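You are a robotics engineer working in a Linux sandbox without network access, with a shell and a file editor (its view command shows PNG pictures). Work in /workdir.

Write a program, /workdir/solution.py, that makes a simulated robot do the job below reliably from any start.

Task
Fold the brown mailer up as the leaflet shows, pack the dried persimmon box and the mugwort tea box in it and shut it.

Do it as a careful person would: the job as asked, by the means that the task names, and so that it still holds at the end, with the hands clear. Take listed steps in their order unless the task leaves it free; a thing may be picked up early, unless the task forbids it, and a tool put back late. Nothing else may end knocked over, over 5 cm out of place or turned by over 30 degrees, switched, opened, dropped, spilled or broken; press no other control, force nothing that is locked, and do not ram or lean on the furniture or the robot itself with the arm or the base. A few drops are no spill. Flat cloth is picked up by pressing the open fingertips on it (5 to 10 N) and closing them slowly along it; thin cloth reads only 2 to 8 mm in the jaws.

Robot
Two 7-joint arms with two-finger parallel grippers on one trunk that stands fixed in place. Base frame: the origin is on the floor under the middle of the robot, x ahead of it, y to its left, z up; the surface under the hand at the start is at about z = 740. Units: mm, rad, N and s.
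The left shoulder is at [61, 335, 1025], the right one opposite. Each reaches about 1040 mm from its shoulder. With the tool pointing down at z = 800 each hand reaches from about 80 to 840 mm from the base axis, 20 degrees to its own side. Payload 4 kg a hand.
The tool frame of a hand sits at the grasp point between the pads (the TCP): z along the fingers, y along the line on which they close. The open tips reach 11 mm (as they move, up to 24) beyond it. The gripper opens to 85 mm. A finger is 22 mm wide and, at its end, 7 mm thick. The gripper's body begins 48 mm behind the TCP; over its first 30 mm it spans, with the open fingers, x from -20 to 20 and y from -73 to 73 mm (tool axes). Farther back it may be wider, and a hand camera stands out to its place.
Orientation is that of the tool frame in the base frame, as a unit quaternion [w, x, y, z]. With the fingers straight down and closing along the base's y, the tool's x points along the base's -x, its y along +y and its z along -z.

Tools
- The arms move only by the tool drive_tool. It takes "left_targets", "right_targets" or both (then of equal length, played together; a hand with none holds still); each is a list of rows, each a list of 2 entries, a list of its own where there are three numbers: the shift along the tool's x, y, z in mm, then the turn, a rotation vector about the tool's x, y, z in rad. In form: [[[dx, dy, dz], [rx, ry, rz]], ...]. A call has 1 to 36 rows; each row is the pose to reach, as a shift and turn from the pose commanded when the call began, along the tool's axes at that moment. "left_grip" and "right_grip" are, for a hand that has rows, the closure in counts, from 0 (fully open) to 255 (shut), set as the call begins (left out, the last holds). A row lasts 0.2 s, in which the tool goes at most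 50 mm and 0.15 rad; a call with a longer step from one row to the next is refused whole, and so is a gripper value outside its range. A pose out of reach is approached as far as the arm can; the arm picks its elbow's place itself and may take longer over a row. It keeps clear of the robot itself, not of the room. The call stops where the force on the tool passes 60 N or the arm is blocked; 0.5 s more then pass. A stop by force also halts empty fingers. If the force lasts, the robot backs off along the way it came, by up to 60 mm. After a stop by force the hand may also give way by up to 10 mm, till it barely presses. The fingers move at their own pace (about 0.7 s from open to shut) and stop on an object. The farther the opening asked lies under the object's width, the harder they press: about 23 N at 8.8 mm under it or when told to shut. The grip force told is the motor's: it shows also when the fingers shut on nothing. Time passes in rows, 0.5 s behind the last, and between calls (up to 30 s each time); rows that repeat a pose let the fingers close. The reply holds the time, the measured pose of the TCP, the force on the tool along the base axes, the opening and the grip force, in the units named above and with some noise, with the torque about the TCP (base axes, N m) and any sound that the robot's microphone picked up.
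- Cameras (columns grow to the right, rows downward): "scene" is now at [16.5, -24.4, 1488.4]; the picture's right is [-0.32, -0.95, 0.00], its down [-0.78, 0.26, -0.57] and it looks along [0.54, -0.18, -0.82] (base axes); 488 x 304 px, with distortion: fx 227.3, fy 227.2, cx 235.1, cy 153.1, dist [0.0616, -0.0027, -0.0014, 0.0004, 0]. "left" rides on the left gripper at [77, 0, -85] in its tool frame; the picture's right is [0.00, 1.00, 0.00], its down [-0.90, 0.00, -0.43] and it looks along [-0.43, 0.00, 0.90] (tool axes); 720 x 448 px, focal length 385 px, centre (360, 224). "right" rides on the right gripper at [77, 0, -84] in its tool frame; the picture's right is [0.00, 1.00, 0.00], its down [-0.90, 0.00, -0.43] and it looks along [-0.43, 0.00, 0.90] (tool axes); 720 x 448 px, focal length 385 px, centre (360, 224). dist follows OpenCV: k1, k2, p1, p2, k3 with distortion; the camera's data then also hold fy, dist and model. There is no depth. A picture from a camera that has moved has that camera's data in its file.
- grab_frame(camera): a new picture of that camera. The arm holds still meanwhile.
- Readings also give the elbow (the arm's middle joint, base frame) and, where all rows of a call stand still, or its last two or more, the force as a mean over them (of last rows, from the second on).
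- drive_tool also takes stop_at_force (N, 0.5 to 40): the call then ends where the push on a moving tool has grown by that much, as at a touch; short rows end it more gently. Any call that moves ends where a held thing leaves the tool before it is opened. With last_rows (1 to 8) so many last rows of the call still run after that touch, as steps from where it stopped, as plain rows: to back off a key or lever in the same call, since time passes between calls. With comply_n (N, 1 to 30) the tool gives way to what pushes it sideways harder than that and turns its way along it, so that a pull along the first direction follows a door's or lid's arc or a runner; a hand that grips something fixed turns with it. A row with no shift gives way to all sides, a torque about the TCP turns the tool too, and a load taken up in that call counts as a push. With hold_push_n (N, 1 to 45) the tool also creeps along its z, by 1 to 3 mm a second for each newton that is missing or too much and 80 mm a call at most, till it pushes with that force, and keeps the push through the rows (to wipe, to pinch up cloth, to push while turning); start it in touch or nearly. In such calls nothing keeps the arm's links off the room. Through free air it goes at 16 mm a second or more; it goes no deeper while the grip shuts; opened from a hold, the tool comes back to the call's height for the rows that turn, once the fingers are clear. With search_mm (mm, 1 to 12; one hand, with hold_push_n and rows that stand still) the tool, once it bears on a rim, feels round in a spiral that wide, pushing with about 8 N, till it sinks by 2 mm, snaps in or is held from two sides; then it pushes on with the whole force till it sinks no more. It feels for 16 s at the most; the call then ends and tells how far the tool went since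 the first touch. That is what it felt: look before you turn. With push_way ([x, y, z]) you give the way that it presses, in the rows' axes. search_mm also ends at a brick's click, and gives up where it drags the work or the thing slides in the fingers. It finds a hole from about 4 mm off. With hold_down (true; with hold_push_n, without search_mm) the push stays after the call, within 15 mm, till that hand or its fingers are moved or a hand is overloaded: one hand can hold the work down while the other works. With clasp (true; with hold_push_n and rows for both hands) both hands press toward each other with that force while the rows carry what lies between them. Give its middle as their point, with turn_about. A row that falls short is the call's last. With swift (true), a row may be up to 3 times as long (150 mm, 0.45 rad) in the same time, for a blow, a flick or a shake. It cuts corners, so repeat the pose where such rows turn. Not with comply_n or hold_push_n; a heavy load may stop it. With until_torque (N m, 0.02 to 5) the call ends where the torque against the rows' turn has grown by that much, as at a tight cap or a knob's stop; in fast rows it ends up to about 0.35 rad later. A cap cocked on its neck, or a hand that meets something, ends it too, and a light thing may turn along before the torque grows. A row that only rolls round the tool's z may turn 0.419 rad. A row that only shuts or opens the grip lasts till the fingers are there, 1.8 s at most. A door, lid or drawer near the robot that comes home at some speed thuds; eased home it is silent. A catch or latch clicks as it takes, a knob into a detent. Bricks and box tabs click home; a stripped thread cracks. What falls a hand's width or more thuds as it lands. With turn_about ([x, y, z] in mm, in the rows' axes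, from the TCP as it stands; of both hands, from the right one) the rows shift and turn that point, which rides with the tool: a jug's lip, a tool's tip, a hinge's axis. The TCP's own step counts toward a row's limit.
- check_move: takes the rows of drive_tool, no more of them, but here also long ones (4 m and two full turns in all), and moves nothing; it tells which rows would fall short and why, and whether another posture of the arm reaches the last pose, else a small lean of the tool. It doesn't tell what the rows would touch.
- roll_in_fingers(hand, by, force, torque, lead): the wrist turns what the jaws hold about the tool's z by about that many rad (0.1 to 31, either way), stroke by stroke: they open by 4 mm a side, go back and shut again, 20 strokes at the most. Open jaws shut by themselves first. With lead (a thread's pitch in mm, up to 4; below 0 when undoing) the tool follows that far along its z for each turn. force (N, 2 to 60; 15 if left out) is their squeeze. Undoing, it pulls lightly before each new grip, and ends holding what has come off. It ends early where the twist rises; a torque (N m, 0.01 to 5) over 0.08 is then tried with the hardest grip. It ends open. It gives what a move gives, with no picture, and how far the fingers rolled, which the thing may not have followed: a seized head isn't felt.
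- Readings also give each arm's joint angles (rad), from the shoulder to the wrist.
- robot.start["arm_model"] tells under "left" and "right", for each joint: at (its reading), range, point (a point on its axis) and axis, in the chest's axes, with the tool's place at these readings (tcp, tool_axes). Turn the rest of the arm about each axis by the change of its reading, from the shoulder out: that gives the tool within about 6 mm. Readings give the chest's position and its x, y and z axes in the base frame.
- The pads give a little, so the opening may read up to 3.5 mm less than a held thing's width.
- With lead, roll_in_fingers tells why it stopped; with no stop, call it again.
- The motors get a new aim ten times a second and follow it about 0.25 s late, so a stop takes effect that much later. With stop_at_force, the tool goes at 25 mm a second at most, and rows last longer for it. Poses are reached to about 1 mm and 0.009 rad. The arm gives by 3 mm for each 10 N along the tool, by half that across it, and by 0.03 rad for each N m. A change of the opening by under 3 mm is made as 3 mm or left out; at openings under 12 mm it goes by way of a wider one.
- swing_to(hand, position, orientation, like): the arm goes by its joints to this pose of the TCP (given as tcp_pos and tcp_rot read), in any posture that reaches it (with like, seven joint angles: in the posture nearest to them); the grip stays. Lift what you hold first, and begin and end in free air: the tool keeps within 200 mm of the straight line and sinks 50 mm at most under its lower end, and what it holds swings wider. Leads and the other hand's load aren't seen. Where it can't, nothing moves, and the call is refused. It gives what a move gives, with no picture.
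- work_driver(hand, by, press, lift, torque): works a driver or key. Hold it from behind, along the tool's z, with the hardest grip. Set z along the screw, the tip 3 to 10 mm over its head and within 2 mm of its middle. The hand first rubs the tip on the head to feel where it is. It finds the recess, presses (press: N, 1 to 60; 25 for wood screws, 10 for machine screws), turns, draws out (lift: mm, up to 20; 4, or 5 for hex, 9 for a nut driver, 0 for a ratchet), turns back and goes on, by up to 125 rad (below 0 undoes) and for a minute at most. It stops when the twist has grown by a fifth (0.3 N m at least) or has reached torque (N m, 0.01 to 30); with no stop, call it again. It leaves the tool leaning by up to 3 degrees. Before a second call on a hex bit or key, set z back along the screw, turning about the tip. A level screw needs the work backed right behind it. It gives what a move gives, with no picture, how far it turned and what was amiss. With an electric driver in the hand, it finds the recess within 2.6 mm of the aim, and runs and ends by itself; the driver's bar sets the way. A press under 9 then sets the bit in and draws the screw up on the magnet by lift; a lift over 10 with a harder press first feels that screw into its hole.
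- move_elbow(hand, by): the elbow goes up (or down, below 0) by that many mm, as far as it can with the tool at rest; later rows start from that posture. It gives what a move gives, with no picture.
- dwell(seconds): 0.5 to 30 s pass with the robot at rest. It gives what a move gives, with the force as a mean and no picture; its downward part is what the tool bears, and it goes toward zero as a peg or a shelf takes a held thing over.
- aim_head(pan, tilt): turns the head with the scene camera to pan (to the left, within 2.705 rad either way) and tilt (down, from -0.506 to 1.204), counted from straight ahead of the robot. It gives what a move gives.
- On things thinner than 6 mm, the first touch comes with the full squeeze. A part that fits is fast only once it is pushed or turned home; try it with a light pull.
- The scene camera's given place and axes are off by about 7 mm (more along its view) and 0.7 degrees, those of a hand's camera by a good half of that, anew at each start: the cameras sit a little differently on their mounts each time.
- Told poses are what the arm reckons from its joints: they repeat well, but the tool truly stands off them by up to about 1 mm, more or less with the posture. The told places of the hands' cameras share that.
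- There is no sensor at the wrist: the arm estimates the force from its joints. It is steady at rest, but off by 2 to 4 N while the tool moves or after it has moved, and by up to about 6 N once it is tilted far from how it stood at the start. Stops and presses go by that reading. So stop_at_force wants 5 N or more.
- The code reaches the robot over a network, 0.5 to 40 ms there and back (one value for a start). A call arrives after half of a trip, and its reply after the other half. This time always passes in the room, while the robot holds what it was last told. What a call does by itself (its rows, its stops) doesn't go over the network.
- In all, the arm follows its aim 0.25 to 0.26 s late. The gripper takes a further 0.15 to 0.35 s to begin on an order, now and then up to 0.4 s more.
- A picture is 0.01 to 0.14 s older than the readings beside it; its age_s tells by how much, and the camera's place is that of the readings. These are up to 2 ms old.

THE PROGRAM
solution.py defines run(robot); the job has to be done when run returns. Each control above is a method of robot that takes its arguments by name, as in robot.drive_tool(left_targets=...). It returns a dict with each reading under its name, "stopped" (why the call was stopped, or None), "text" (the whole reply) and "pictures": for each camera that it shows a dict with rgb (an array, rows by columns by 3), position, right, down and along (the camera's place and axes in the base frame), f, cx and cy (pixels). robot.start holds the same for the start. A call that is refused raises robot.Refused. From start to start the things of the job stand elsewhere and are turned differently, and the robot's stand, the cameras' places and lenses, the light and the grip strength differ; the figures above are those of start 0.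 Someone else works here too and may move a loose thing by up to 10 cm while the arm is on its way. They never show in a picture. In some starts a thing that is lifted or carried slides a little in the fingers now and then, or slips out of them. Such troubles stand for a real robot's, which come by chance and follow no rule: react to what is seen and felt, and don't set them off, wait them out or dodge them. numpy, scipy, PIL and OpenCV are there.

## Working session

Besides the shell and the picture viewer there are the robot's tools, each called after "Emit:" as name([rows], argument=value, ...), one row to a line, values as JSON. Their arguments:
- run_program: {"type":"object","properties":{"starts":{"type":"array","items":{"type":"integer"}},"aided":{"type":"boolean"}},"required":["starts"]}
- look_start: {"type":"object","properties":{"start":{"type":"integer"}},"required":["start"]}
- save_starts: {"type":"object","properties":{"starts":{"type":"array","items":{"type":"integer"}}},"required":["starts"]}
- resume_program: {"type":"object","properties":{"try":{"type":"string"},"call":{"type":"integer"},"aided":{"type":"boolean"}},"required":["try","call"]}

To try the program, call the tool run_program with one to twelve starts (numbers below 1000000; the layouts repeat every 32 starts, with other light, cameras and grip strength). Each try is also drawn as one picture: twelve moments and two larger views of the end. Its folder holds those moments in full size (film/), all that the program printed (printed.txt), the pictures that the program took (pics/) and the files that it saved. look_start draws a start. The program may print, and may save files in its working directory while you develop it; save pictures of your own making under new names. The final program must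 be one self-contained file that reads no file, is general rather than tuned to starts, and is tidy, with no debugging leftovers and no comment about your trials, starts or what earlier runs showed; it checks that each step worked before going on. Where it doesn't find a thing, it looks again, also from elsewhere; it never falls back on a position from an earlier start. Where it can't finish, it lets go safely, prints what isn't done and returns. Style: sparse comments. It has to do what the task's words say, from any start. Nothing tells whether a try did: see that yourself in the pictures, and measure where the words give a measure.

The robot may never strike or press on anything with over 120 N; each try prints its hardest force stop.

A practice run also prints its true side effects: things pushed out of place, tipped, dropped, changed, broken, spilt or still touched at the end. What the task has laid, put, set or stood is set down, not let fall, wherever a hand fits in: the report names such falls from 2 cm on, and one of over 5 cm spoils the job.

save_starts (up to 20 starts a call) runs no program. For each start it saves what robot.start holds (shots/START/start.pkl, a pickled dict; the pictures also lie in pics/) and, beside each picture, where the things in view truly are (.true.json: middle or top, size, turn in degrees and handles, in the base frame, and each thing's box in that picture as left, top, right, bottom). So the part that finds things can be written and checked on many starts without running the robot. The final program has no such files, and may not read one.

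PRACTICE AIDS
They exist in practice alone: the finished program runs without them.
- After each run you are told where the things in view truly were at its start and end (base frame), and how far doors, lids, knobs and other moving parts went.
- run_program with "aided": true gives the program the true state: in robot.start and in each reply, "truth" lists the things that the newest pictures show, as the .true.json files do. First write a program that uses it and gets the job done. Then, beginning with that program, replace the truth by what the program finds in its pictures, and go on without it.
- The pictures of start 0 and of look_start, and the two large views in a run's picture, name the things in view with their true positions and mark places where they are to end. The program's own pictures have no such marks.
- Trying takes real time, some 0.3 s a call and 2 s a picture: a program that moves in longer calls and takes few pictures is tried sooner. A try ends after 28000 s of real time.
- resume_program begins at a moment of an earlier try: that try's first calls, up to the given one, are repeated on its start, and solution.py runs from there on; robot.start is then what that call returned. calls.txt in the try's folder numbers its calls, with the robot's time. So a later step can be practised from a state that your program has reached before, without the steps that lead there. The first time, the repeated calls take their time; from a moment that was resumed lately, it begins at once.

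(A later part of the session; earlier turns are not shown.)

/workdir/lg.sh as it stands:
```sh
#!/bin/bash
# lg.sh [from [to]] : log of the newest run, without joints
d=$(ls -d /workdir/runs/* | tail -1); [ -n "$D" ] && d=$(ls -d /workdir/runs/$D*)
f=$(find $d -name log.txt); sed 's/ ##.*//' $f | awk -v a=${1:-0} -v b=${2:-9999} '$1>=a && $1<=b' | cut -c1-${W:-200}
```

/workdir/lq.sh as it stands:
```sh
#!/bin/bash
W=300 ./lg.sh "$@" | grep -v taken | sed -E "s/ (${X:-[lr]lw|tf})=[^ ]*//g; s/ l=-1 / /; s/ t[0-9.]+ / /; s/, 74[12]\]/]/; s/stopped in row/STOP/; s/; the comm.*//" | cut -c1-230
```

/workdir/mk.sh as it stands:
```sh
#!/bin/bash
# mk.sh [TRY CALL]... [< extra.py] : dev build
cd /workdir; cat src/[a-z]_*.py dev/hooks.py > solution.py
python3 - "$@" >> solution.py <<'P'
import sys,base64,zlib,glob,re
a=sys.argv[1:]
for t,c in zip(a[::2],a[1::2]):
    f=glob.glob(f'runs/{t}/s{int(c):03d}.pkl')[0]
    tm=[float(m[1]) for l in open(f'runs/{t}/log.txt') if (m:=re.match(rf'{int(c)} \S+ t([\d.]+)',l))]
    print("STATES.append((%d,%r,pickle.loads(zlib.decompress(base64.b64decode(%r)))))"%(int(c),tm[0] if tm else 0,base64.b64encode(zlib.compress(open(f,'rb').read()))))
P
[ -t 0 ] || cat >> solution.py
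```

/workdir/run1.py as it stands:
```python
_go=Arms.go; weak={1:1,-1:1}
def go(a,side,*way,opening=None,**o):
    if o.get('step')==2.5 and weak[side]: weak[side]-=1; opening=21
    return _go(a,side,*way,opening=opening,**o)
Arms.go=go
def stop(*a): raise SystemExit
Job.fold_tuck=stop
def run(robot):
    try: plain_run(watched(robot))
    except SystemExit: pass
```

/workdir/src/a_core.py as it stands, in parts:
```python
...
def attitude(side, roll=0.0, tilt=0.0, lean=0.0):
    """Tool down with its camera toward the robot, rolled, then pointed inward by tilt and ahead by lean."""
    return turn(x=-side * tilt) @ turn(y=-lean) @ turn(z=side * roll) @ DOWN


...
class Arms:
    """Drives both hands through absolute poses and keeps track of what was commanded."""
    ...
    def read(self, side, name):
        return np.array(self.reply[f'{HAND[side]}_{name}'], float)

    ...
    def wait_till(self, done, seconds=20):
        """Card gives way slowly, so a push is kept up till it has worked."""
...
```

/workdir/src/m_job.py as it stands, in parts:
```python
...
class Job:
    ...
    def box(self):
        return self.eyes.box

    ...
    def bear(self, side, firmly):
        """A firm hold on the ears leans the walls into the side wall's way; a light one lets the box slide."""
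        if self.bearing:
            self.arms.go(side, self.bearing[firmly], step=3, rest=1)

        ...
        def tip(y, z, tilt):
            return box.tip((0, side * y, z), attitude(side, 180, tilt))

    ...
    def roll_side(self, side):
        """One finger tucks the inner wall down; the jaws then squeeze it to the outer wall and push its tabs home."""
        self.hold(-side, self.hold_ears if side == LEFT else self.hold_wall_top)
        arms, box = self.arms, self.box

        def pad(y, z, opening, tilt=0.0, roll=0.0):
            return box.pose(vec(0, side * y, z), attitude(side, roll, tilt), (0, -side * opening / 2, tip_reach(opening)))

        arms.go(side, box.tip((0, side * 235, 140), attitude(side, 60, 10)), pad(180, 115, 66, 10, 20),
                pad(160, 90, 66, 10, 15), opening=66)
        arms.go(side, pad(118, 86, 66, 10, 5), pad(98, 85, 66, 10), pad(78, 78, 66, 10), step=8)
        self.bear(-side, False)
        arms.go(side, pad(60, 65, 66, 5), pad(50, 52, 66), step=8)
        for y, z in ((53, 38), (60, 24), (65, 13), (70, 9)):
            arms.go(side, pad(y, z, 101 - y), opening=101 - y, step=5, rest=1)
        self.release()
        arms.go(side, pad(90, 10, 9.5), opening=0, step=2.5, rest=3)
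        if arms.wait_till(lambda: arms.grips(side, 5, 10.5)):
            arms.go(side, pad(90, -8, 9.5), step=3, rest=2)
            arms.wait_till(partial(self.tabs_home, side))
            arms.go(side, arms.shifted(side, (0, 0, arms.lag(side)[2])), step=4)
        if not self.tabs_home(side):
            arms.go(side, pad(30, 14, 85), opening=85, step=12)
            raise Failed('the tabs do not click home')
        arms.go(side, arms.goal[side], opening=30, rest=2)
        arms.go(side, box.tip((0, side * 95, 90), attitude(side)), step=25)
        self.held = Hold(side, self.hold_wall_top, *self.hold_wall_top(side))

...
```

```bash
cd /workdir; X='[lr]lw|tf|l|[lr][bf]e|[bf]w' ./lq.sh 145 260 | sed 's/\(\] F[^R]*\) R\[.*o0\/[0-9]*/\1/' | cut -c1-150
```

```text
145 release:738 R[-30.3 -205.5 195.5] F[1 -2 1] o0/16 liw=60 low=89 lwt=98 M[516, -3] 3 0 
146 roll_side:973 L[0.0 95.4 11.2] F[-1 -1 2] o25/9 liw=73 low=89 lwt=91 M[515, 3] 3 0 
147 roll_side:974 L[0.0 95.4 11.2] F[-1 -1 1] o25/9 liw=73 low=89 lwt=90 M[515, 3] 3 0 
148 roll_side:974 L[0.0 95.4 11.2] F[0 -1 1] o25/8 liw=74 low=89 lwt=90 M[515, 3] 3 0 
149 roll_side:974 L[0.0 95.4 11.2] F[-1 -1 2] o24/8 liw=75 low=89 lwt=89 M[515, 3] 3 0 
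150 roll_side:974 L[0.0 95.4 11.2] F[-1 -1 2] o24/8 liw=76 low=89 lwt=89 M[515, 3] 3 0 
151 roll_side:974 L[0.0 95.4 11.0] F[-1 -2 1] o24/7 liw=76 low=89 lwt=88 M[515, 3] 3 0 
152 roll_side:974 L[0.0 95.4 11.0] F[-1 -1 1] o24/7 liw=77 low=89 lwt=88 M[515, 3] 3 0 
153 roll_side:974 L[0.0 95.4 11.0] F[-1 -2 1] o24/7 liw=77 low=89 lwt=88 M[515, 3] 3 0 
154 roll_side:974 L[0.0 95.4 11.0] F[-1 -2 1] o24/7 liw=78 low=89 lwt=88 M[515, 3] 3 0 
155 roll_side:974 L[0.0 95.4 11.0] F[-1 -1 1] o24/7 liw=78 low=89 lwt=87 M[515, 3] 3 0 
156 roll_side:974 L[0.0 95.4 11.0] F[-1 -1 1] o24/6 liw=78 low=89 lwt=87 M[515, 2] 3 0 
157 roll_side:979 L[-0.1 73.1 14.4] F[-1 0 3] o85/0 liw=46 low=65 lwt=60 M[518, -15] 4 0 
157 >> FAILED the tabs do not click home
158 clear:630 L[-0.0 72.8 54.3] F[-2 0 3] o85/0 liw=45 low=56 lwt=58 M[519, -23] 3 0 
159 withdraw:637 L[-0.5 280.4 138.6] F[-2 -1 -1] o85/0 liw=45 low=52 lwt=58 M[519, -23] 3 0 
160 withdraw:638 L[82.3 326.0 243.2] F[0 0 1] o85/0 lwt=58 M[519, -23] 3 0 
161 clear:630 R[-40.4 -221.8 230.5] F[1 -2 0] o0/16 liw=45 lwt=58 M[519, -23] 3 0 
162 withdraw:637 R[-41.4 -270.6 230.8] F[2 -2 0] o0/16 liw=45 lwt=58 M[519, -23] 3 0 
163 withdraw:638 R[45.2 -333.1 229.6] F[-1 -1 0] o0/16 liw=45 low=52 lwt=58 M[519, -23] 3 0 
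164 look:665 R[-29.8 -205.7 194.8] F[2 -2 2] o0/16 lwt=58 M[519, -23] 3 0 
165 >> track False err[0.3, 0.7, -0.1] ba=73 fr=77 Lt=52 Li=20 Lo=51
165 >> NOT DONE
165 >> STEP 8 lock the left wall
166 hold_ears:761 R[-0.3 -96.8 105.0] F[0 0 1] o0/16 liw=45 M[519, -23] 3 0 
167 hold_ears:762 R[-0.2 -97.1 78.1] F[-1 -1 0] o66/0 liw=45 M[519, -23] 3 0 
168 hold_ears:763 R[0.4 -97.1 63.3] F[0 0 5] o67/1 M[519, -23] 3 0 
169 hold_ears:764 R[0.6 -97.0 57.5] F[0 -1 6] o43/0 M[519, -23] 3 0 
170 hold_ears:765 R[3.5 -96.2 50.9] F[0 -2 18] o30/1 M[519, -23] 3 0 
171 look:665 L[-30.1 205.7 195.1] F[0 -1 2] o0/16 lwt=58 M[519, -23] 3 0 
172 >> track True err[0.1, 1.7, -0.0] 
173 roll_side:965 L[-8.6 191.3 84.2] F[0 0 1] o66/0 liw=45 low=51 lwt=58 M[519, -23] 3 0 
174 roll_side:967 L[-0.3 110.8 72.0] F[0 -1 2] o66/0 liw=46 low=55 lwt=61 M[520, -23] 3 0 
175 bear:775 R[0.2 -97.8 54.2] F[0 0 5] o27/0 liw=46 low=55 lwt=60 M[520, -23] 3 0 
176 roll_side:969 L[1.4 85.9 57.7] F[-3 4 11] o69/6 liw=33 low=54 lwt=81 M[520, -26] 3 0 
177 roll_side:971 L[0.5 77.6 38.0] F[-1 -2 3] o48/0 liw=40 low=25 lwt=62 M[522, -74] 3 0 
178 roll_side:971 L[0.5 80.9 23.6] F[0 -3 2] o41/0 liw=41 low=24 lwt=58 M[524, -82] 4 0 
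179 roll_side:971 L[0.1 83.1 13.3] F[-1 1 0] o36/0 liw=47 low=14 lwt=60 M[524, -84] 4 0 
180 roll_side:971 L[0.4 86.3 8.9] F[0 1 3] o31/0 liw=48 low=8 lwt=60 M[524, -86] 4 0 
181 release:736 R[-0.0 -98.1 66.3] F[0 0 0] o60/0 liw=48 low=8 lwt=60 M[524, -86] 4 0 
182 release:737 R[-20.4 -192.6 175.3] F[0 0 0] o60/0 liw=48 low=8 lwt=60 M[524, -86] 4 0 
183 release:738 R[-29.3 -204.3 194.6] F[2 -2 0] o0/16 liw=45 low=12 lwt=56 M[524, -86] 3 0 
184 roll_side:973 L[0.3 95.1 10.3] F[1 0 3] o3/15 liw=3 low=9 lwt=79 M[525, -88] 4 0 
185 roll_side:974 L[0.1 94.9 10.4] F[0 -1 3] o3/16 liw=3 low=9 lwt=79 M[525, -88] 4 0 
186 roll_side:974 L[0.1 94.9 10.3] F[1 -1 3] o3/15 liw=4 low=9 lwt=78 M[524, -88] 4 0 
187 roll_side:974 L[0.1 94.9 10.4] F[1 -1 3] o3/16 liw=4 low=9 lwt=78 M[524, -88] 4 0 
188 roll_side:974 L[0.1 94.9 10.4] F[1 -1 3] o3/16 liw=4 low=9 lwt=78 M[524, -88] 4 0 
189 roll_side:974 L[0.1 94.9 10.3] F[0 -1 3] o3/15 liw=4 low=9 lwt=78 M[524, -88] 4 0 
190 roll_side:974 L[0.1 94.9 10.4] F[0 -1 3] o3/15 liw=5 low=9 lwt=77 M[524, -88] 4 0 
191 roll_side:974 L[0.1 94.9 10.3] F[1 -1 2] o3/15 liw=5 low=9 lwt=77 M[524, -88] 4 0 
192 roll_side:974 L[0.1 94.9 10.3] F[1 -1 3] o3/16 liw=5 low=9 lwt=77 M[524, -88] 4 0 
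193 roll_side:974 L[0.1 94.9 10.4] F[1 -1 3] o3/15 liw=5 low=9 lwt=77 M[524, -88] 4 0 
194 roll_side:974 L[0.1 94.9 10.4] F[0 -1 3] o3/15 liw=5 low=9 lwt=77 M[524, -88] 4 0 
195 roll_side:979 L[0.6 72.8 14.0] F[-2 -2 2] o85/0 liw=24 low=5 lwt=56 M[530, -114] 5 0 
195 >> FAILED the tabs do not click home
196 clear:630 L[0.2 73.1 54.2] F[0 0 2] o85/0 liw=23 low=19 lwt=53 M[530, -114] 6 0 
197 withdraw:637 L[-0.3 280.3 139.7] F[0 -2 0] o85/0 liw=23 lwt=53 M[530, -114] 6 0 
198 withdraw:638 L[81.3 325.9 243.5] F[0 -1 2] o85/0 M[530, -114] 6 0 
199 clear:630 R[-39.6 -221.0 230.3] F[2 -2 0] o0/16 M[530, -114] 6 0 
200 withdraw:637 R[-40.5 -269.8 229.4] F[1 0 2] o0/16 liw=23 M[530, -114] 6 0 
201 withdraw:638 R[41.0 -332.8 229.6] F[-1 -1 0] o0/16 liw=23 M[530, -114] 6 0 
202 look:665 R[-29.3 -204.9 194.8] F[2 -1 1] o0/16 M[530, -114] 6 0 
203 >> track False err[2.1, 1.1, -0.8] ba=73 fr=75 Lt=48 Li=17 Lo=45
204 look:665 R[-30.0 -204.2 194.9] F[2 0 1] o0/16 liw=23 M[530, -114] 6 0 
205 >> track False err[0.9, 0.6, -0.3] ba=70 fr=76 Lt=49 Li=17 Lo=50
205 >> NOT DONE
205 >> STEP 8 lock the left wall
206 hold_ears:761 R[0.0 -98.3 105.2] F[0 -1 -1] o0/16 M[530, -114] 6 0 
207 hold_ears:762 R[-0.2 -96.3 78.3] F[-1 -1 0] o66/0 M[530, -114] 6 0 
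208 hold_ears:763 R[0.5 -97.0 63.3] F[-1 -1 4] o66/1 M[530, -114] 6 0 
209 hold_ears:764 R[0.9 -97.1 57.9] F[0 0 6] o46/0 M[530, -114] 6 0 
210 hold_ears:765 R[3.2 -96.1 51.0] F[-1 -1 18] o29/2 M[530, -114] 6 0 
211 look:665 L[-30.6 205.6 195.4] F[0 0 1] o0/16 liw=23 M[530, -114] 6 0 
212 >> track True err[0.6, 1.7, -0.1] 
213 roll_side:965 L[-8.6 191.7 84.0] F[1 -2 0] o66/0 liw=23 low=17 lwt=53 M[530, -114] 6 0 
214 roll_side:967 L[-0.0 110.6 72.0] F[0 0 2] o66/0 liw=30 low=18 lwt=64 M[530, -114] 6 0 
215 bear:775 R[0.7 -97.7 54.3] F[1 0 4] o28/0 liw=29 low=20 lwt=63 M[530, -114] 5 0 
216 roll_side:969 L[0.5 83.8 54.1] F[0 2 5] o67/2 liw=42 low=26 lwt=83 M[530, -114] 5 0 
217 roll_side:971 L[0.4 77.4 38.8] F[-2 -1 4] o48/0 liw=49 low=17 lwt=96 M[532, -130] 6 0 
218 roll_side:971 L[0.5 80.9 24.1] F[0 0 2] o42/0 liw=54 low=7 lwt=106 M[532, -130] 6 0 
219 roll_side:971 L[0.7 83.7 13.6] F[-2 1 3] o36/1 liw=57 lwt=115 M[532, -130] 6 0 
220 roll_side:971 L[0.6 85.2 10.5] F[-1 -1 4] o31/0 liw=58 lwt=118 M[532, -130] 6 0 
221 release:736 R[-0.3 -97.7 66.3] F[0 0 1] o60/0 liw=58 lwt=119 M[532, -130] 6 0 
222 release:737 R[-19.9 -191.3 174.4] F[2 1 1] o60/0 liw=58 lwt=119 M[532, -129] 6 0 
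223 release:738 R[-29.8 -204.5 194.9] F[2 -2 1] o0/16 liw=57 lwt=120 M[532, -129] 6 0 
224 roll_side:973 L[0.7 94.2 11.3] F[-1 -3 2] o3/15 liw=80 lwt=97 M[530, -114] 5 0 
225 roll_side:974 L[0.6 94.4 11.3] F[-1 -3 2] o3/15 liw=80 lwt=97 M[529, -114] 5 0 
226 roll_side:974 L[0.6 94.4 11.2] F[-1 -3 2] o3/16 liw=80 lwt=97 M[529, -114] 5 0 
227 roll_side:974 L[0.6 94.4 11.2] F[-1 -3 3] o3/15 liw=80 lwt=98 M[529, -114] 5 0 
228 roll_side:974 L[0.6 94.4 11.2] F[-1 -3 3] o3/15 liw=80 lwt=98 M[529, -114] 5 0 
229 roll_side:974 L[0.6 94.4 11.2] F[-1 -3 3] o3/15 liw=80 lwt=98 M[529, -114] 5 0 
230 roll_side:974 L[0.6 94.4 11.2] F[-1 -3 3] o3/15 liw=80 lwt=98 M[529, -114] 5 0 
231 roll_side:974 L[0.6 94.4 11.2] F[-1 -3 2] o3/15 liw=80 lwt=98 M[529, -114] 5 0 
232 roll_side:974 L[0.6 94.4 11.2] F[-1 -3 3] o3/15 liw=80 lwt=98 M[529, -114] 5 0 
233 roll_side:974 L[0.6 94.4 11.2] F[-1 -3 2] o3/15 liw=80 lwt=98 M[529, -114] 5 0 
234 roll_side:974 L[0.6 94.4 11.2] F[-1 -2 3] o3/15 liw=80 lwt=98 M[529, -114] 5 0 
235 roll_side:979 L[-0.2 73.0 14.1] F[1 0 0] o85/0 liw=71 low=10 lwt=107 M[527, -93] 5 0 
235 >> FAILED the tabs do not click home
236 clear:630 L[-0.0 73.1 54.2] F[1 1 2] o85/0 liw=71 low=10 lwt=107 M[527, -93] 5 0 
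237 withdraw:637 L[-0.6 280.5 138.7] F[-1 0 2] o85/0 liw=71 low=10 lwt=107 M[527, -93] 5 0 
238 withdraw:638 L[91.5 322.6 243.0] F[1 -1 0] o85/0 lwt=107 M[527, -93] 5 0 
239 clear:630 R[-40.2 -221.1 230.2] F[2 -2 1] o0/16 liw=71 low=10 lwt=107 M[527, -93] 5 0 
240 withdraw:637 R[-40.7 -269.9 229.3] F[1 0 0] o0/16 liw=71 low=10 lwt=107 M[527, -93] 5 0 
241 withdraw:638 R[28.0 -333.9 230.2] F[0 0 -1] o0/16 liw=71 low=10 lwt=107 M[527, -93] 5 0 
242 look:665 R[-29.7 -204.6 195.4] F[1 -2 0] o0/16 lwt=107 M[527, -93] 5 0 
243 >> track False err[0.2, 0.3, -0.2] ba=71 fr=73 Lt=52 Li=20 Lo=52
243 >> NOT DONE
243 >> STEP 8 lock the left wall
244 hold_ears:761 R[0.4 -97.8 105.4] F[0 -1 0] o0/16 M[527, -93] 5 0 
245 hold_ears:762 R[-1.0 -97.1 77.6] F[0 0 -1] o66/0 M[527, -93] 5 0 
246 hold_ears:763 R[0.5 -96.7 63.5] F[-1 0 6] o66/1 M[527, -93] 5 0 
247 hold_ears:764 R[0.6 -96.7 57.9] F[0 -1 6] o46/0 M[527, -93] 5 0 
248 hold_ears:765 R[4.0 -96.5 51.7] F[1 0 19] o30/2 M[527, -93] 5 0 
249 look:665 L[-29.2 204.8 194.5] F[2 -2 1] o0/13 M[527, -93] 5 0 
250 >> track True err[0.5, 1.6, -0.2] 
251 roll_side:965 L[-8.0 191.5 85.0] F[1 -1 1] o66/0 liw=66 lwt=116 M[527, -93] 5 0 
252 roll_side:967 L[0.0 111.1 72.2] F[1 -1 1] o66/0 liw=66 lwt=116 M[527, -93] 5 0 
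253 bear:775 R[0.5 -97.8 54.6] F[0 0 3] o27/0 liw=68 low=11 lwt=114 M[527, -93] 5 0 
254 roll_side:969 L[0.5 83.6 52.5] F[-1 -1 0] o66/0 liw=68 low=11 lwt=114 M[527, -93] 5 0 
255 roll_side:971 L[0.9 77.5 38.1] F[0 -2 2] o48/0 liw=68 low=11 lwt=114 M[527, -93] 5 0 
256 roll_side:971 L[-0.4 80.0 24.7] F[-1 0 1] o41/0 liw=68 low=11 lwt=114 M[527, -93] 5 0 
257 roll_side:971 L[0.1 83.3 12.8] F[0 -1 1] o36/0 liw=68 low=11 lwt=114 M[527, -93] 5 0 
258 roll_side:971 L[0.4 85.3 8.8] F[-1 -2 2] o31/0 liw=68 low=11 lwt=114 M[527, -93] 5 0 
259 release:736 R[-0.4 -98.3 66.3] F[-1 0 0] o60/0 liw=68 low=11 lwt=113 M[526, -94] 5 0 
260 release:737 R[-20.3 -192.5 175.7] F[1 0 0] o60/0 liw=68 low=11 lwt=112 M[526, -94] 5 0 
```

```bash
cd /workdir; python3 - <<'P'
s=open('src/m_job.py').read()
a=s.index("        arms.go(side, box.tip((0, side * 235, 140), attitude(side, 60, 10))"); b=s.index("        for y, z in ((53, 38)")
s=s[:a]+'''        arms.go(side, box.tip((0, side * 235, 140), attitude(side, 60, 10)), pad(180, 115, 50, 15, 20),
                pad(160, 90, 50, 20, 15), opening=50)
        arms.go(side, pad(118, 86, 50, 35, 8), pad(98, 83, 50, 40, 4), pad(80, 80, 50, 38), step=8)
        self.bear(-side, False)
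        arms.go(side, pad(65, 74, 50, 30), pad(56, 62, 50, 14), pad(52, 50, 50), step=8)
'''+s[b:]
open('src/m_job.py','w').write(s)
s=open('run1.py').read()
s+='''
Arms.wait_till.__defaults__=(10,)
'''
open('run1.py','w').write(s.replace("Job.fold_tuck=stop","Job.pack=stop"))
P
python3 tmp/mock.py 12 0 3 4 17 25; ./mk.sh 056_start45 134 056_start34 122 < run1.py
```

```text
start 0
calls 161 time 354
start 3
calls 161 time 354
start 4
calls 161 time 354
start 17
!!! 38 raise_front:892 right margin 0.08 joint 4 [353.01 -80.   761.48] [ 0.9   0.89 -0.41  2.44  1.96  1.05 -0.01]
!!! 39 raise_front:893 right margin 0.10 joint 4 [380.01 -80.   718.48] [ 0.84  1.03 -0.36  2.38  2.11  1.08 -0.06]
calls 161 time 355
start 25
calls 161 time 356
```

Emit:
resume_program(try="056_start45", call=134, aided=true)

```text
start 45: the program ran to its end; ended at 823 s after 190 calls; force stops 0; side effects: none; picture: runs/062_start45/film.png
truly, at the start (base frame, mm): brown mailer middle [582.0, -52.0, 741.0], turned -91.0 degrees; dried persimmon box middle [680.0, 295.0, 750.0], turned -90.0 degrees; brown mailer inside top [586.0, -52.0, 743.0], turned -91.0 degrees; mugwort tea box middle [677.0, -338.0, 749.0], turned -88.0 degrees; brown mailer right inner wall middle [578.0, -252.0, 741.0], turned to 0.0 degrees (shut 90.0, open 0.0); brown mailer right wall top middle [579.0, -217.0, 741.0], turned to 0.0 degrees (shut 90.0, open 0.0); brown mailer right front ear middle [490.0, -172.0, 741.0], turned to -0.0 degrees (shut 90.0, open 0.0); brown mailer right outer wall middle [579.0, -182.0, 741.0], turned to -0.0 degrees (shut 90.0, open 0.0); brown mailer right back ear middle [669.0, -175.0, 741.0], turned to 0.0 degrees (shut 90.0, open 0.0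); brown mailer left front ear middle [495.0, 70.0, 741.0], turned to -0.0 degrees (shut 90.0, open 0.0); brown mailer front wall middle [491.0, -51.0, 741.0], turned to 0.0 degrees (shut 90.0, open 0.0); brown mailer left wall top middle [585.0, 112.0, 741.0], turned to 0.0 degrees (shut 90.0, open 0.0); brown mailer left inner wall middle [585.0, 147.0, 741.0], turned to 0.0 degrees (shut 90.0, open 0.0); brown mailer left outer wall middle [584.0, 78.0, 741.0], turned to -0.0 degrees (shut 90.0, open 0.0); brown mailer right lid wing middle [760.0, -166.0, 741.0], turned to 0.0 degrees (shut 90.0, open 0.0); brown mailer back wall middle [672.0, -54.0, 741.0], turned to -0.0 degrees (shut 90.0, open 0.0)
truly, at the end (base frame, mm): brown mailer middle [517.0, 55.0, 741.0], turned -83.0 degrees; dried persimmon box middle [680.0, 295.0, 750.0], turned -90.0 degrees; brown mailer inside top [521.0, 56.0, 743.0], turned -83.0 degrees; mugwort tea box middle [677.0, -338.0, 749.0], turned -88.0 degrees; brown mailer right lid wing middle [588.0, -47.0, 863.0], turned to 2.4 degrees (shut 90.0, open 0.0); brown mailer right inner wall middle [534.0, -87.0, 791.0], turned to 43.5 degrees (shut 90.0, open 0.0); brown mailer left lid wing middle [563.0, 172.0, 863.0], turned to 0.1 degrees (shut 90.0, open 0.0); brown mailer right wall top middle [536.0, -103.0, 762.0], turned to 65.2 degrees (shut 90.0, open 0.0); brown mailer right outer wall middle [532.0, -73.0, 750.0], turned to 15.2 degrees (shut 90.0, open 0.0); brown mailer right back ear middle [561.0, -35.0, 772.0], turned to 90.8 degrees (shut 90.0, open 0.0); brown mailer right front ear middle [495.0, -42.0, 772.0], turned to 91.2 degrees (shut 90.0, open 0.0); brown mailer tuck flap middle [576.0, 62.0,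 947.0], turned to 0.0 degrees (shut 90.0, open 0.0); brown mailer left wall top middle [506.0, 150.0, 804.0], turned to 93.3 degrees (shut 90.0, open 0.0); brown mailer lid middle [576.0, 62.0, 862.0], turned to -0.1 degrees (shut 90.0, open 0.0); brown mailer left outer wall middle [505.0, 153.0, 773.0], turned to 89.6 degrees (shut 90.0, open 0.0); brown mailer left inner wall middle [506.0, 146.0, 773.0], turned to 86.0 degrees (shut 90.0, open 0.0)
truly, parts that move: brown mailer right inner wall turns from 90 (shut) to 0 (open) degrees: 0 at the start, 0 to 75.5 on the way, 43.5 at the end; brown mailer right wall top turns from 90 (shut) to 0 (open) degrees: 0 at the start, 0 to 109.9 on the way, 65.2 at the end; brown mailer right front ear turns from 90 (shut) to 0 (open) degrees: -0 at the start, -0 to 99.6 on the way, 91.2 at the end; brown mailer right outer wall turns from 90 (shut) to 0 (open) degrees: -0 at the start, -0.1 to 90.4 on the way, 15.2 at the end; brown mailer right back ear turns from 90 (shut) to 0 (open) degrees: 0 at the start, 0 to 99.7 on the way, 90.8 at the end; brown mailer left front ear turns from 90 (shut) to 0 (open) degrees: -0 at the start, -0 to 90.1 on the way, 89.5 at the end; brown mailer front wall turns from 90 (shut) to 0 (open) degrees: 0 at the start, 0 to 92.3 on the way, 89.2 at the end; brown mailer left wall top turns from 90 (shut) to 0 (open) degrees: 0 at the start, 0 to 97.6 on the way, 93.3 at the end
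152 lock the left wall FAILED the tabs do not click home
160 lock the left wall NOT DONE
225 lock the right wall FAILED the tabs do not click home
233 lock the right wall NOT DONE
256 lock the right wall FAILED the tabs do not click home
266 lock the right wall NOT DONE
288 lock the right wall FAILED the tabs do not click home
296 lock the right wall NOT DONE
318 lock the right wall FAILED the tabs do not click home
Gave up, since the tabs do not click home. Not done: lock the right wall; pack the dried persimmon box; pack the mugwort tea box; fold the tuck flap; fold the right wing; fold the left wing; shut the lid; press the lid home
```

```bash
cd /workdir; X='[lr]lw|tf|l|[lr][bf]e|[bf]w' ./lq.sh 135 300 | grep -E 'roll_side|>>|wall_to.*(click|F\[.* [12][0-9]\])' | sed 's/\(\] F[^R]*\) R\[.*o0\/[0-9]*/\1/' | awk '{k=$2; if(k!=p)print; p=k; if(k~/:97[01]/)p=""}' | cut -c1-140
```

```text
135 roll_side:965 L[-7.2 182.0 82.1] F[0 -2 2] o50/0 liw=19 low=51 lwt=57 M[516, -5] 3 0 
136 roll_side:967 L[-0.5 99.9 64.6] F[0 -1 2] o50/0 liw=21 low=69 lwt=68 M[516, -5] 3 0 
138 roll_side:969 L[-0.2 77.4 50.5] F[0 -1 1] o50/1 liw=27 low=87 lwt=86 M[516, -5] 3 0 
139 roll_side:971 L[-0.4 76.7 37.7] F[1 -2 1] o48/1 liw=32 low=89 lwt=92 M[516, -5] 3 0 
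140 roll_side:971 L[-0.0 79.8 24.6] F[0 -3 1] o41/1 liw=46 low=89 lwt=95 M[516, -5] 3 0 
141 roll_side:971 L[-0.4 82.3 12.9] F[0 -2 2] o36/1 liw=55 low=89 lwt=97 M[516, -5] 3 0 
142 roll_side:971 L[-0.4 85.2 9.1] F[1 -4 2] o32/0 liw=61 low=89 lwt=98 M[516, -5] 3 0 
146 roll_side:973 L[-0.2 94.5 10.4] F[-2 -3 1] o25/10 liw=74 low=89 lwt=90 M[516, 2] 3 1 
147 roll_side:974 L[-0.2 94.5 10.4] F[-2 -2 1] o25/10 liw=75 low=89 lwt=90 M[516, 2] 3 1 
152 roll_side:979 L[-0.6 72.7 13.7] F[-1 -1 1] o85/0 liw=45 low=67 lwt=60 M[517, -16] 4 0 
152 >> FAILED the tabs do not click home
168 roll_side:965 L[-5.8 183.6 81.7] F[-1 -2 1] o50/0 liw=45 low=51 lwt=57 M[518, -23] 3 0 
169 roll_side:967 L[0.2 100.3 64.6] F[-1 -1 0] o50/0 liw=45 low=67 lwt=57 M[519, -24] 3 0 
171 roll_side:969 L[0.7 77.2 50.5] F[1 0 2] o50/1 liw=49 low=87 lwt=66 M[519, -24] 3 0 
172 roll_side:971 L[0.7 77.5 38.0] F[-1 -1 4] o47/1 liw=54 low=88 lwt=74 M[519, -24] 3 0 
173 roll_side:971 L[0.7 80.7 24.2] F[0 -3 3] o42/1 liw=61 low=88 lwt=83 M[519, -25] 3 0 
174 roll_side:971 L[0.4 82.8 13.2] F[0 -1 1] o37/1 liw=67 low=89 lwt=88 M[519, -25] 3 0 
175 roll_side:971 L[0.6 85.8 9.3] F[0 -2 1] o31/0 liw=72 low=89 lwt=90 M[519, -25] 3 0 
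179 roll_side:973 L[0.0 94.9 10.0] F[0 -2 1] o9/20 liw=110 low=90 lwt=70 M[519, -24] 3 0 
180 roll_side:975 L[0.8 94.1 6.9] F[-6 3 29] o9/20 liw=98 low=90 lwt=82 M[519, -24] 3 0 heard: click, click
181 roll_side:977 L[1.0 95.3 7.1] F[0 -2 2] o9/20 liw=98 low=90 lwt=82 M[519, -23] 3 0 
182 roll_side:981 L[0.9 95.3 7.9] F[1 -2 1] o30/0 liw=97 low=90 lwt=82 M[519, -23] 3 0 
183 roll_side:982 L[0.1 95.0 91.0] F[2 -1 0] o30/0 liw=97 low=90 lwt=82 M[519, -23] 3 0 
186 hold_wall_to:781 L[0.7 90.2 63.7] F[-4 1 26] o0/14 liw=86 low=90 lwt=94 M[519, -23] 3 0 
188 >> track True err[1.0, 0.5, -0.4] ba=89 fr=88 Lt=93 Li=87 Lo=91
209 roll_side:965 R[-6.9 -181.2 82.4] F[-1 -1 1] o50/0 liw=86 low=90 lwt=94 riw=21 row=51 rwt=57 M[520, -23] 3 0 
210 roll_side:967 R[0.2 -99.9 65.4] F[0 0 2] o50/0 liw=86 low=90 lwt=94 riw=23 row=67 rwt=67 M[520, -23] 3 0 
211 roll_side:969 R[-0.1 -77.3 50.6] F[1 0 0] o50/0 liw=86 low=90 lwt=94 riw=29 row=88 rwt=83 M[520, -23] 3 0 
212 roll_side:971 R[-0.9 -77.1 38.4] F[0 0 0] o48/1 liw=86 low=90 lwt=94 riw=31 row=89 rwt=93 M[520, -23] 3 0 
213 roll_side:971 R[-0.7 -80.6 23.8] F[0 0 2] o41/1 liw=86 low=90 lwt=94 riw=43 row=89 rwt=98 M[520, -23] 3 0 
214 roll_side:971 R[-0.8 -82.8 12.9] F[-2 1 2] o36/0 liw=86 low=90 lwt=94 riw=54 row=89 rwt=98 M[520, -23] 3 0 
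215 roll_side:971 R[-0.3 -84.8 8.7] F[-2 -1 0] o30/2 liw=86 low=90 lwt=94 riw=60 row=90 rwt=99 M[520, -23] 3 0 
219 roll_side:973 R[0.7 -94.1 10.9] F[-2 0 2] o26/10 liw=86 lwt=93 riw=72 row=89 rwt=91 M[521, -30, 743] 3 1 
220 roll_side:974 L[-29.9 204.7 194.9] F[1 -1 0] o0/14 R[0.7 -93.9 10.9] F[-2 0 2] o25/10 liw=86 lwt=93 riw=73 row=89 rwt=91 M[522, -30] 3 1
225 roll_side:979 R[-0.1 -72.4 13.8] F[0 0 0] o84/0 liw=86 riw=44 row=64 rwt=62 M[522, -9] 3 0 
225 >> FAILED the tabs do not click home
239 roll_side:965 R[-6.3 -182.8 82.1] F[0 -1 2] o50/0 liw=86 low=90 lwt=93 riw=44 row=52 rwt=59 M[522, -1] 3 0 
240 roll_side:967 R[0.2 -99.4 64.6] F[1 -1 2] o50/0 liw=86 low=90 lwt=93 riw=44 row=50 rwt=58 M[524, 17] 2 0 
241 roll_side:969 R[1.4 -72.9 58.0] F[-1 3 7] o56/3 liw=86 low=90 lwt=93 riw=53 row=50 rwt=66 M[525, 30, 750] 2 5 
242 roll_side:971 R[2.1 -77.1 45.3] F[0 -2 9] o54/3 liw=86 low=90 lwt=93 riw=42 row=47 rwt=77 M[525, 39, 769] 2 16 
243 roll_side:971 R[2.3 -80.8 32.2] F[0 -3 9] o55/1 liw=86 low=90 lwt=93 riw=48 row=34 rwt=76 M[526, 44, 771] 2 18 
244 roll_side:971 R[2.9 -81.5 26.9] F[-2 -1 5] o65/2 liw=86 low=90 lwt=93 riw=50 row=28 rwt=77 M[526, 50, 765] 2 14 STOP 4 (right hand): the
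245 roll_side:971 L[-1.5 70.4 49.6] F[2 -1 2] o0/14 R[2.6 -83.1 21.2] F[2 0 8] o72/0 liw=86 low=90 lwt=93 riw=50 row=28 rwt=77 M[526, 50, 76
246 roll_side:971 R[2.1 -86.6 19.1] F[1 -1 10] o72/0 liw=86 low=90 lwt=93 riw=50 row=28 rwt=77 M[526, 49, 769] 2 17 
250 roll_side:973 R[1.5 -95.7 18.4] F[0 -1 5] o70/2 liw=86 low=90 lwt=93 riw=51 row=26 rwt=76 M[526, 44, 785] 2 26 
251 roll_side:974 L[-30.1 205.2 195.0] F[0 -2 3] o0/14 R[1.5 -95.6 18.4] F[0 -1 6] o70/1 liw=86 low=90 lwt=93 riw=52 row=26 rwt=76 M[526, 44
256 roll_side:979 R[-0.6 -74.0 10.1] F[0 -2 2] o86/0 lwt=93 riw=71 rwt=102 M[516, 89] 4 0 
256 >> FAILED the tabs do not click home
269 hold_wall_to:781 L[0.7 89.7 63.9] F[-6 1 27] o0/10 liw=86 low=90 lwt=94 M[517, 101] 4 0 
271 >> track True err[0.8, 0.6, 0.3] 
272 roll_side:965 R[-6.1 -182.3 82.0] F[1 1 1] o50/0 liw=86 low=90 lwt=94 riw=44 row=17 rwt=63 M[517, 101] 4 0 
273 roll_side:967 R[-0.0 -100.4 65.4] F[1 -2 2] o50/1 liw=86 low=90 lwt=94 riw=51 row=23 rwt=83 M[517, 101] 4 0 
274 roll_side:969 R[-0.1 -77.5 50.2] F[0 0 1] o50/0 liw=86 low=90 lwt=94 riw=56 row=21 rwt=84 M[517, 101] 4 0 
275 roll_side:971 R[0.1 -77.2 38.5] F[-2 0 2] o47/0 liw=86 low=90 lwt=94 riw=60 row=17 rwt=91 M[517, 101] 4 0 
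276 roll_side:971 R[-0.3 -80.3 24.2] F[-1 1 1] o41/0 liw=86 low=90 lwt=94 riw=67 row=11 rwt=99 M[517, 101] 4 0 
277 roll_side:971 R[-0.2 -83.0 13.7] F[0 0 1] o36/0 liw=86 low=90 lwt=94 riw=71 row=8 rwt=104 M[517, 101] 4 0 
278 roll_side:971 R[-0.2 -85.5 9.8] F[-2 0 2] o31/0 liw=86 low=90 lwt=94 riw=72 row=7 rwt=108 M[517, 101] 4 0 
282 roll_side:973 R[-0.1 -94.9 10.1] F[0 0 -1] o4/16 liw=86 lwt=93 riw=72 row=8 rwt=108 M[515, 95] 5 0 
283 roll_side:974 L[-29.1 205.4 195.5] F[0 -1 1] o0/14 R[-0.1 -94.9 10.1] F[0 0 -1] o4/16 liw=86 lwt=93 riw=72 row=8 rwt=108 M[515, 95] 5 0 
288 roll_side:979 R[-0.4 -72.2 13.3] F[-1 1 0] o85/0 liw=86 low=90 riw=68 row=11 rwt=102 M[517, 76] 5 0 
288 >> FAILED the tabs do not click home
299 hold_wall_to:781 L[0.0 89.8 63.6] F[-6 1 29] o0/14 liw=86 low=90 lwt=94 M[517, 78] 5 0 
```

```bash
cd /workdir; X='[lr]lw|tf|l|[lr][bf]e|[bf]w' ./lq.sh 225 240 | cut -c1-150;  X='[lr]lw|tf|l|[lr][bf]e|[bf]w' ./lq.sh 152 168 | grep '>>'
```

```text
225 roll_side:979 R[-0.1 -72.4 13.8] F[0 0 0] o84/0 liw=86 riw=44 row=64 rwt=62 M[522, -9] 3 0 
225 >> FAILED the tabs do not click home
226 clear:630 L[-40.4 221.0 229.8] F[0 0 2] o0/14 liw=86 riw=45 row=63 rwt=63 M[522, -9] 3 0 
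227 withdraw:637 L[-40.5 269.5 230.1] F[1 -1 1] o0/15 liw=86 riw=45 row=62 rwt=63 M[522, -8] 3 0 
228 withdraw:638 L[77.1 325.8 229.9] F[0 -1 1] o0/14 liw=86 riw=46 row=57 rwt=64 M[522, -5] 2 0 
229 clear:630 R[0.3 -72.9 54.2] F[0 -2 0] o84/0 liw=86 lwt=93 riw=44 row=52 rwt=59 M[522, -1] 3 0 
230 withdraw:637 R[-0.7 -279.6 138.6] F[0 0 0] o84/0 low=90 lwt=93 riw=44 row=52 rwt=59 M[522, -1] 3 0 
231 withdraw:638 R[42.7 -332.5 242.6] F[0 0 0] o84/0 liw=86 low=90 lwt=93 riw=44 row=52 rwt=59 M[522, -1] 3 0 
232 look:665 L[-29.9 205.2 194.8] F[0 0 2] o0/14 liw=86 low=90 lwt=93 rwt=59 M[522, -1] 3 0 
233 >> track True err[-0.1, -23.7, 0.5] ba=89 fr=89 Rt=93 Ri=87 Ro=89
233 >> NOT DONE
233 >> STEP 11 lock the right wall
234 hold_wall_to:779 L[-0.3 90.3 114.8] F[0 -2 1] o0/14 liw=86 low=90 lwt=93 riw=44 M[522, -1] 3 0 
235 hold_wall_to:780 L[-0.2 90.8 73.6] F[-1 1 1] o0/14 liw=86 low=90 lwt=93 riw=44 M[522, -1] 3 0 
236 hold_wall_to:781 L[-0.3 90.4 49.7] F[1 1 2] o0/14 liw=86 low=90 lwt=93 M[522, -1] 3 0 
237 look:665 R[-29.9 -204.7 195.1] F[1 -1 1] o0/16 liw=86 low=90 lwt=93 M[522, -1] 3 0 
238 >> track True err[0.2, -2.7, 0.2] 
239 roll_side:965 R[-6.3 -182.8 82.1] F[0 -1 2] o50/0 liw=86 low=90 lwt=93 riw=44 row=52 rwt=59 M[522, -1] 3 0 
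240 roll_side:967 R[0.2 -99.4 64.6] F[1 -1 2] o50/0 liw=86 low=90 lwt=93 riw=44 row=50 rwt=58 M[524, 17] 2 0 
152 >> FAILED the tabs do not click home
160 >> track False err[0.5, 0.7, -0.1] ba=73 fr=77 Lt=52 Li=20 Lo=51
160 >> NOT DONE
160 >> STEP 8 lock the left wall
167 >> track True err[0.5, 1.3, -0.0] 
```

```bash
cd /workdir; cat tmp/v10.py; cat tmp/data.py | head -40; nproc
```

```text
import sys,time,os,copy; sys.path.insert(0,'/workdir/tmp')
from data import *
N=load_ns(); globals().update({k:v for k,v in N.items() if not k.startswith('__')})
np.set_printoptions(precision=1,suppress=True,linewidth=170)
L=[d for d in looks('049_start12') if d['n']<168]+looks('052_start12')
T=true_frame(L[0]); V=[View(d['camera'],d['pic']) for d in L[:4]]
e=Eyes(None); e.box=T; e.calibrate(V)
for d in L:
    if d['n'] in(177,179,188,197,199,201,203,212):
        v=View(d['camera'],d['pic']); it=PERSIMMONS if d['n']<190 else TEA; lev=it.level if d['n'] in(188,212) else 0
        p,s=e.spot(v,it,lev); t=things(d).get(it.name)
        print(d['n'],p and (p.origin[:2],round(p.yaw)),s,t and (t['centre'],t['yaw']))
class R: start=None
j=Job.__new__(Job); j.eyes=e
steps=[(w,c) for w,a,c in j.steps()]
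ex={w:c.args for w,c in steps if isinstance(c,partial) and c.func.__name__=='look'}
order={50:'raise the back wall',57:'raise the front wall',70:'fold the right ears in',90:'fold the left ears in',119:'crease the left wall',135:'lock the left wall',154:'crease the right wall',175:'lock the right wall',229:'fold the right wing',245:'fold the left wing',261:'shut the lid'}
prev={}
for d in L[4:]:
    if d['n'] in(177,179,197,199,201,203): continue
    v=View(d['camera'],d['pic']); F=true_frame(d); E={}; sh=()
    if d['n']<27: e.box=Frame(*d['box'])
    if d['n'] in order: _,E,sh=ex[order[d['n']]]
    if d['n'] in(97,142): s=1 if d['n']==97 else -1; E={('top',s):(2,2),('inner',s):(16,10)}
    if d['n']==109: e.folds.update(walls(92,92,2),lid=(-10,3)); E=side_wall(1,39,3,19,5); sh=(0,.25,.5)
    if d['n']==135: e.folds.update(walls(63,65,5),lid=(-7,3))
    if d['n']==154: e.folds.update(side_wall(-1,39,3,19,5))
    if d['n']==229: e.folds.update({'back':(91,2),'tuck':(80,5)})
    neg=''
    if E and d['camera'] in prev:
        e2=copy.copy(e); e2.folds=dict(prev[d['camera']][1]); neg=e2.track(prev[d['camera']][0],E,sh); neg=(neg,prev[d['camera']][2],brief({k:x for k,x in e2.angles.items() if k in E}))
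    t=time.time(); r=e.track(v,E,sh)
    print(d['n'],d['camera'][0],order.get(d['n'],''),r,np.array([*F.local(e.box.origin)[:2],e.box.yaw-F.yaw]),brief({k:x for k,x in e.angles.items() if k in E}),'| neg',neg,round(time.time()-t,1))
    prev[d['camera']]=(v,dict(e.folds),d['n'])
import pickle,glob,json,re,numpy as np,cv2
def load_ns(parts='abcm'):
    ns={'__name__':'sol'}
    src=''.join(open(f).read() for f in sorted(glob.glob('/workdir/src/[a-z]_*.py')) if f.split('/')[-1][0] in parts)+open('/workdir/dev/hooks.py').read()
    exec(compile(src,'all.py','exec'),ns); open('/tmp/all.py','w').write(src); return ns
def true_angles(truth):
    t=truth.get('things',truth) if isinstance(truth,dict) else truth; out={}
    for x in t:
        if 'now' not in x: continue
        n=x['name'].replace('brown mailer ',''); s=1 if n.startswith('left') else -1 if n.startswith('right') else 0
        k={'front wall':'front','back wall':'back','lid':'lid','tuck flap':'tuck','front ear':'front ear','back ear':'back ear','outer wall':'outer','wall top':'top','inner wall':'inner','lid wing':'wing'}[n.split(' ',1)[1] if s else n]
        out[(k,s) if s else k]=x['now']
    return out
def looks(run):
    log=[l for l in open(f'/workdir/runs/{run}/log.txt')]; out=[]; step=''
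    for l in log:
        n,f=l.split()[:2]; f=f.split(':')[0]
        if f not in('look','press','let_go','bear','unhand','run','finish'): step=f
        if ' tNone' in l:
            try: d=pickle.load(open(f'/workdir/runs/{run}/v{int(n):03d}.pkl','rb'))
            except Exception: continue
            d['n']=int(n); d['step']=step; d['true']=true_angles(d['truth']); out.append(d)
    return out
def short(a): return ' '.join((k[:2] if isinstance(k,str) else 'LR'[k[1]<0]+''.join(w[0] for w in k[0].split()))+'=%.0f'%v for k,v in a.items() if abs(v)>0.7)
def overlay(N,v,pic,shape,st,signal='card',zoom=1):
    im=cv2.resize(np.ascontiguousarray(pic['rgb'][...,::-1]),None,fx=zoom,fy=zoom,interpolation=cv2.INTER_CUBIC); sl=shape(st); w,n=v.outline(sl,st)
    if len(w):
        uv=v.project(w@np.vstack(sl),st); g=v.edges(signal,uv,n,3)
        for p,d in zip(uv,g): cv2.circle(im,tuple(np.int32(((p+0.5)*zoom-0.5)*8)),10,(0,0,255) if np.isnan(d) else (0,255,0) if abs(d)<1 else (0,255,255),-1,cv2.LINE_AA,3)
    return im
def sheet(ims,cols,size,path='/workdir/tmp/a.png'):
    ims=[cv2.resize(i,size,interpolation=cv2.INTER_AREA) for i in ims]
    while len(ims)%cols: ims.append(ims[0]*0)
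    cv2.imwrite(path,np.vstack([np.hstack(ims[i:i+cols]) for i in range(0,len(ims),cols)]))
2
```

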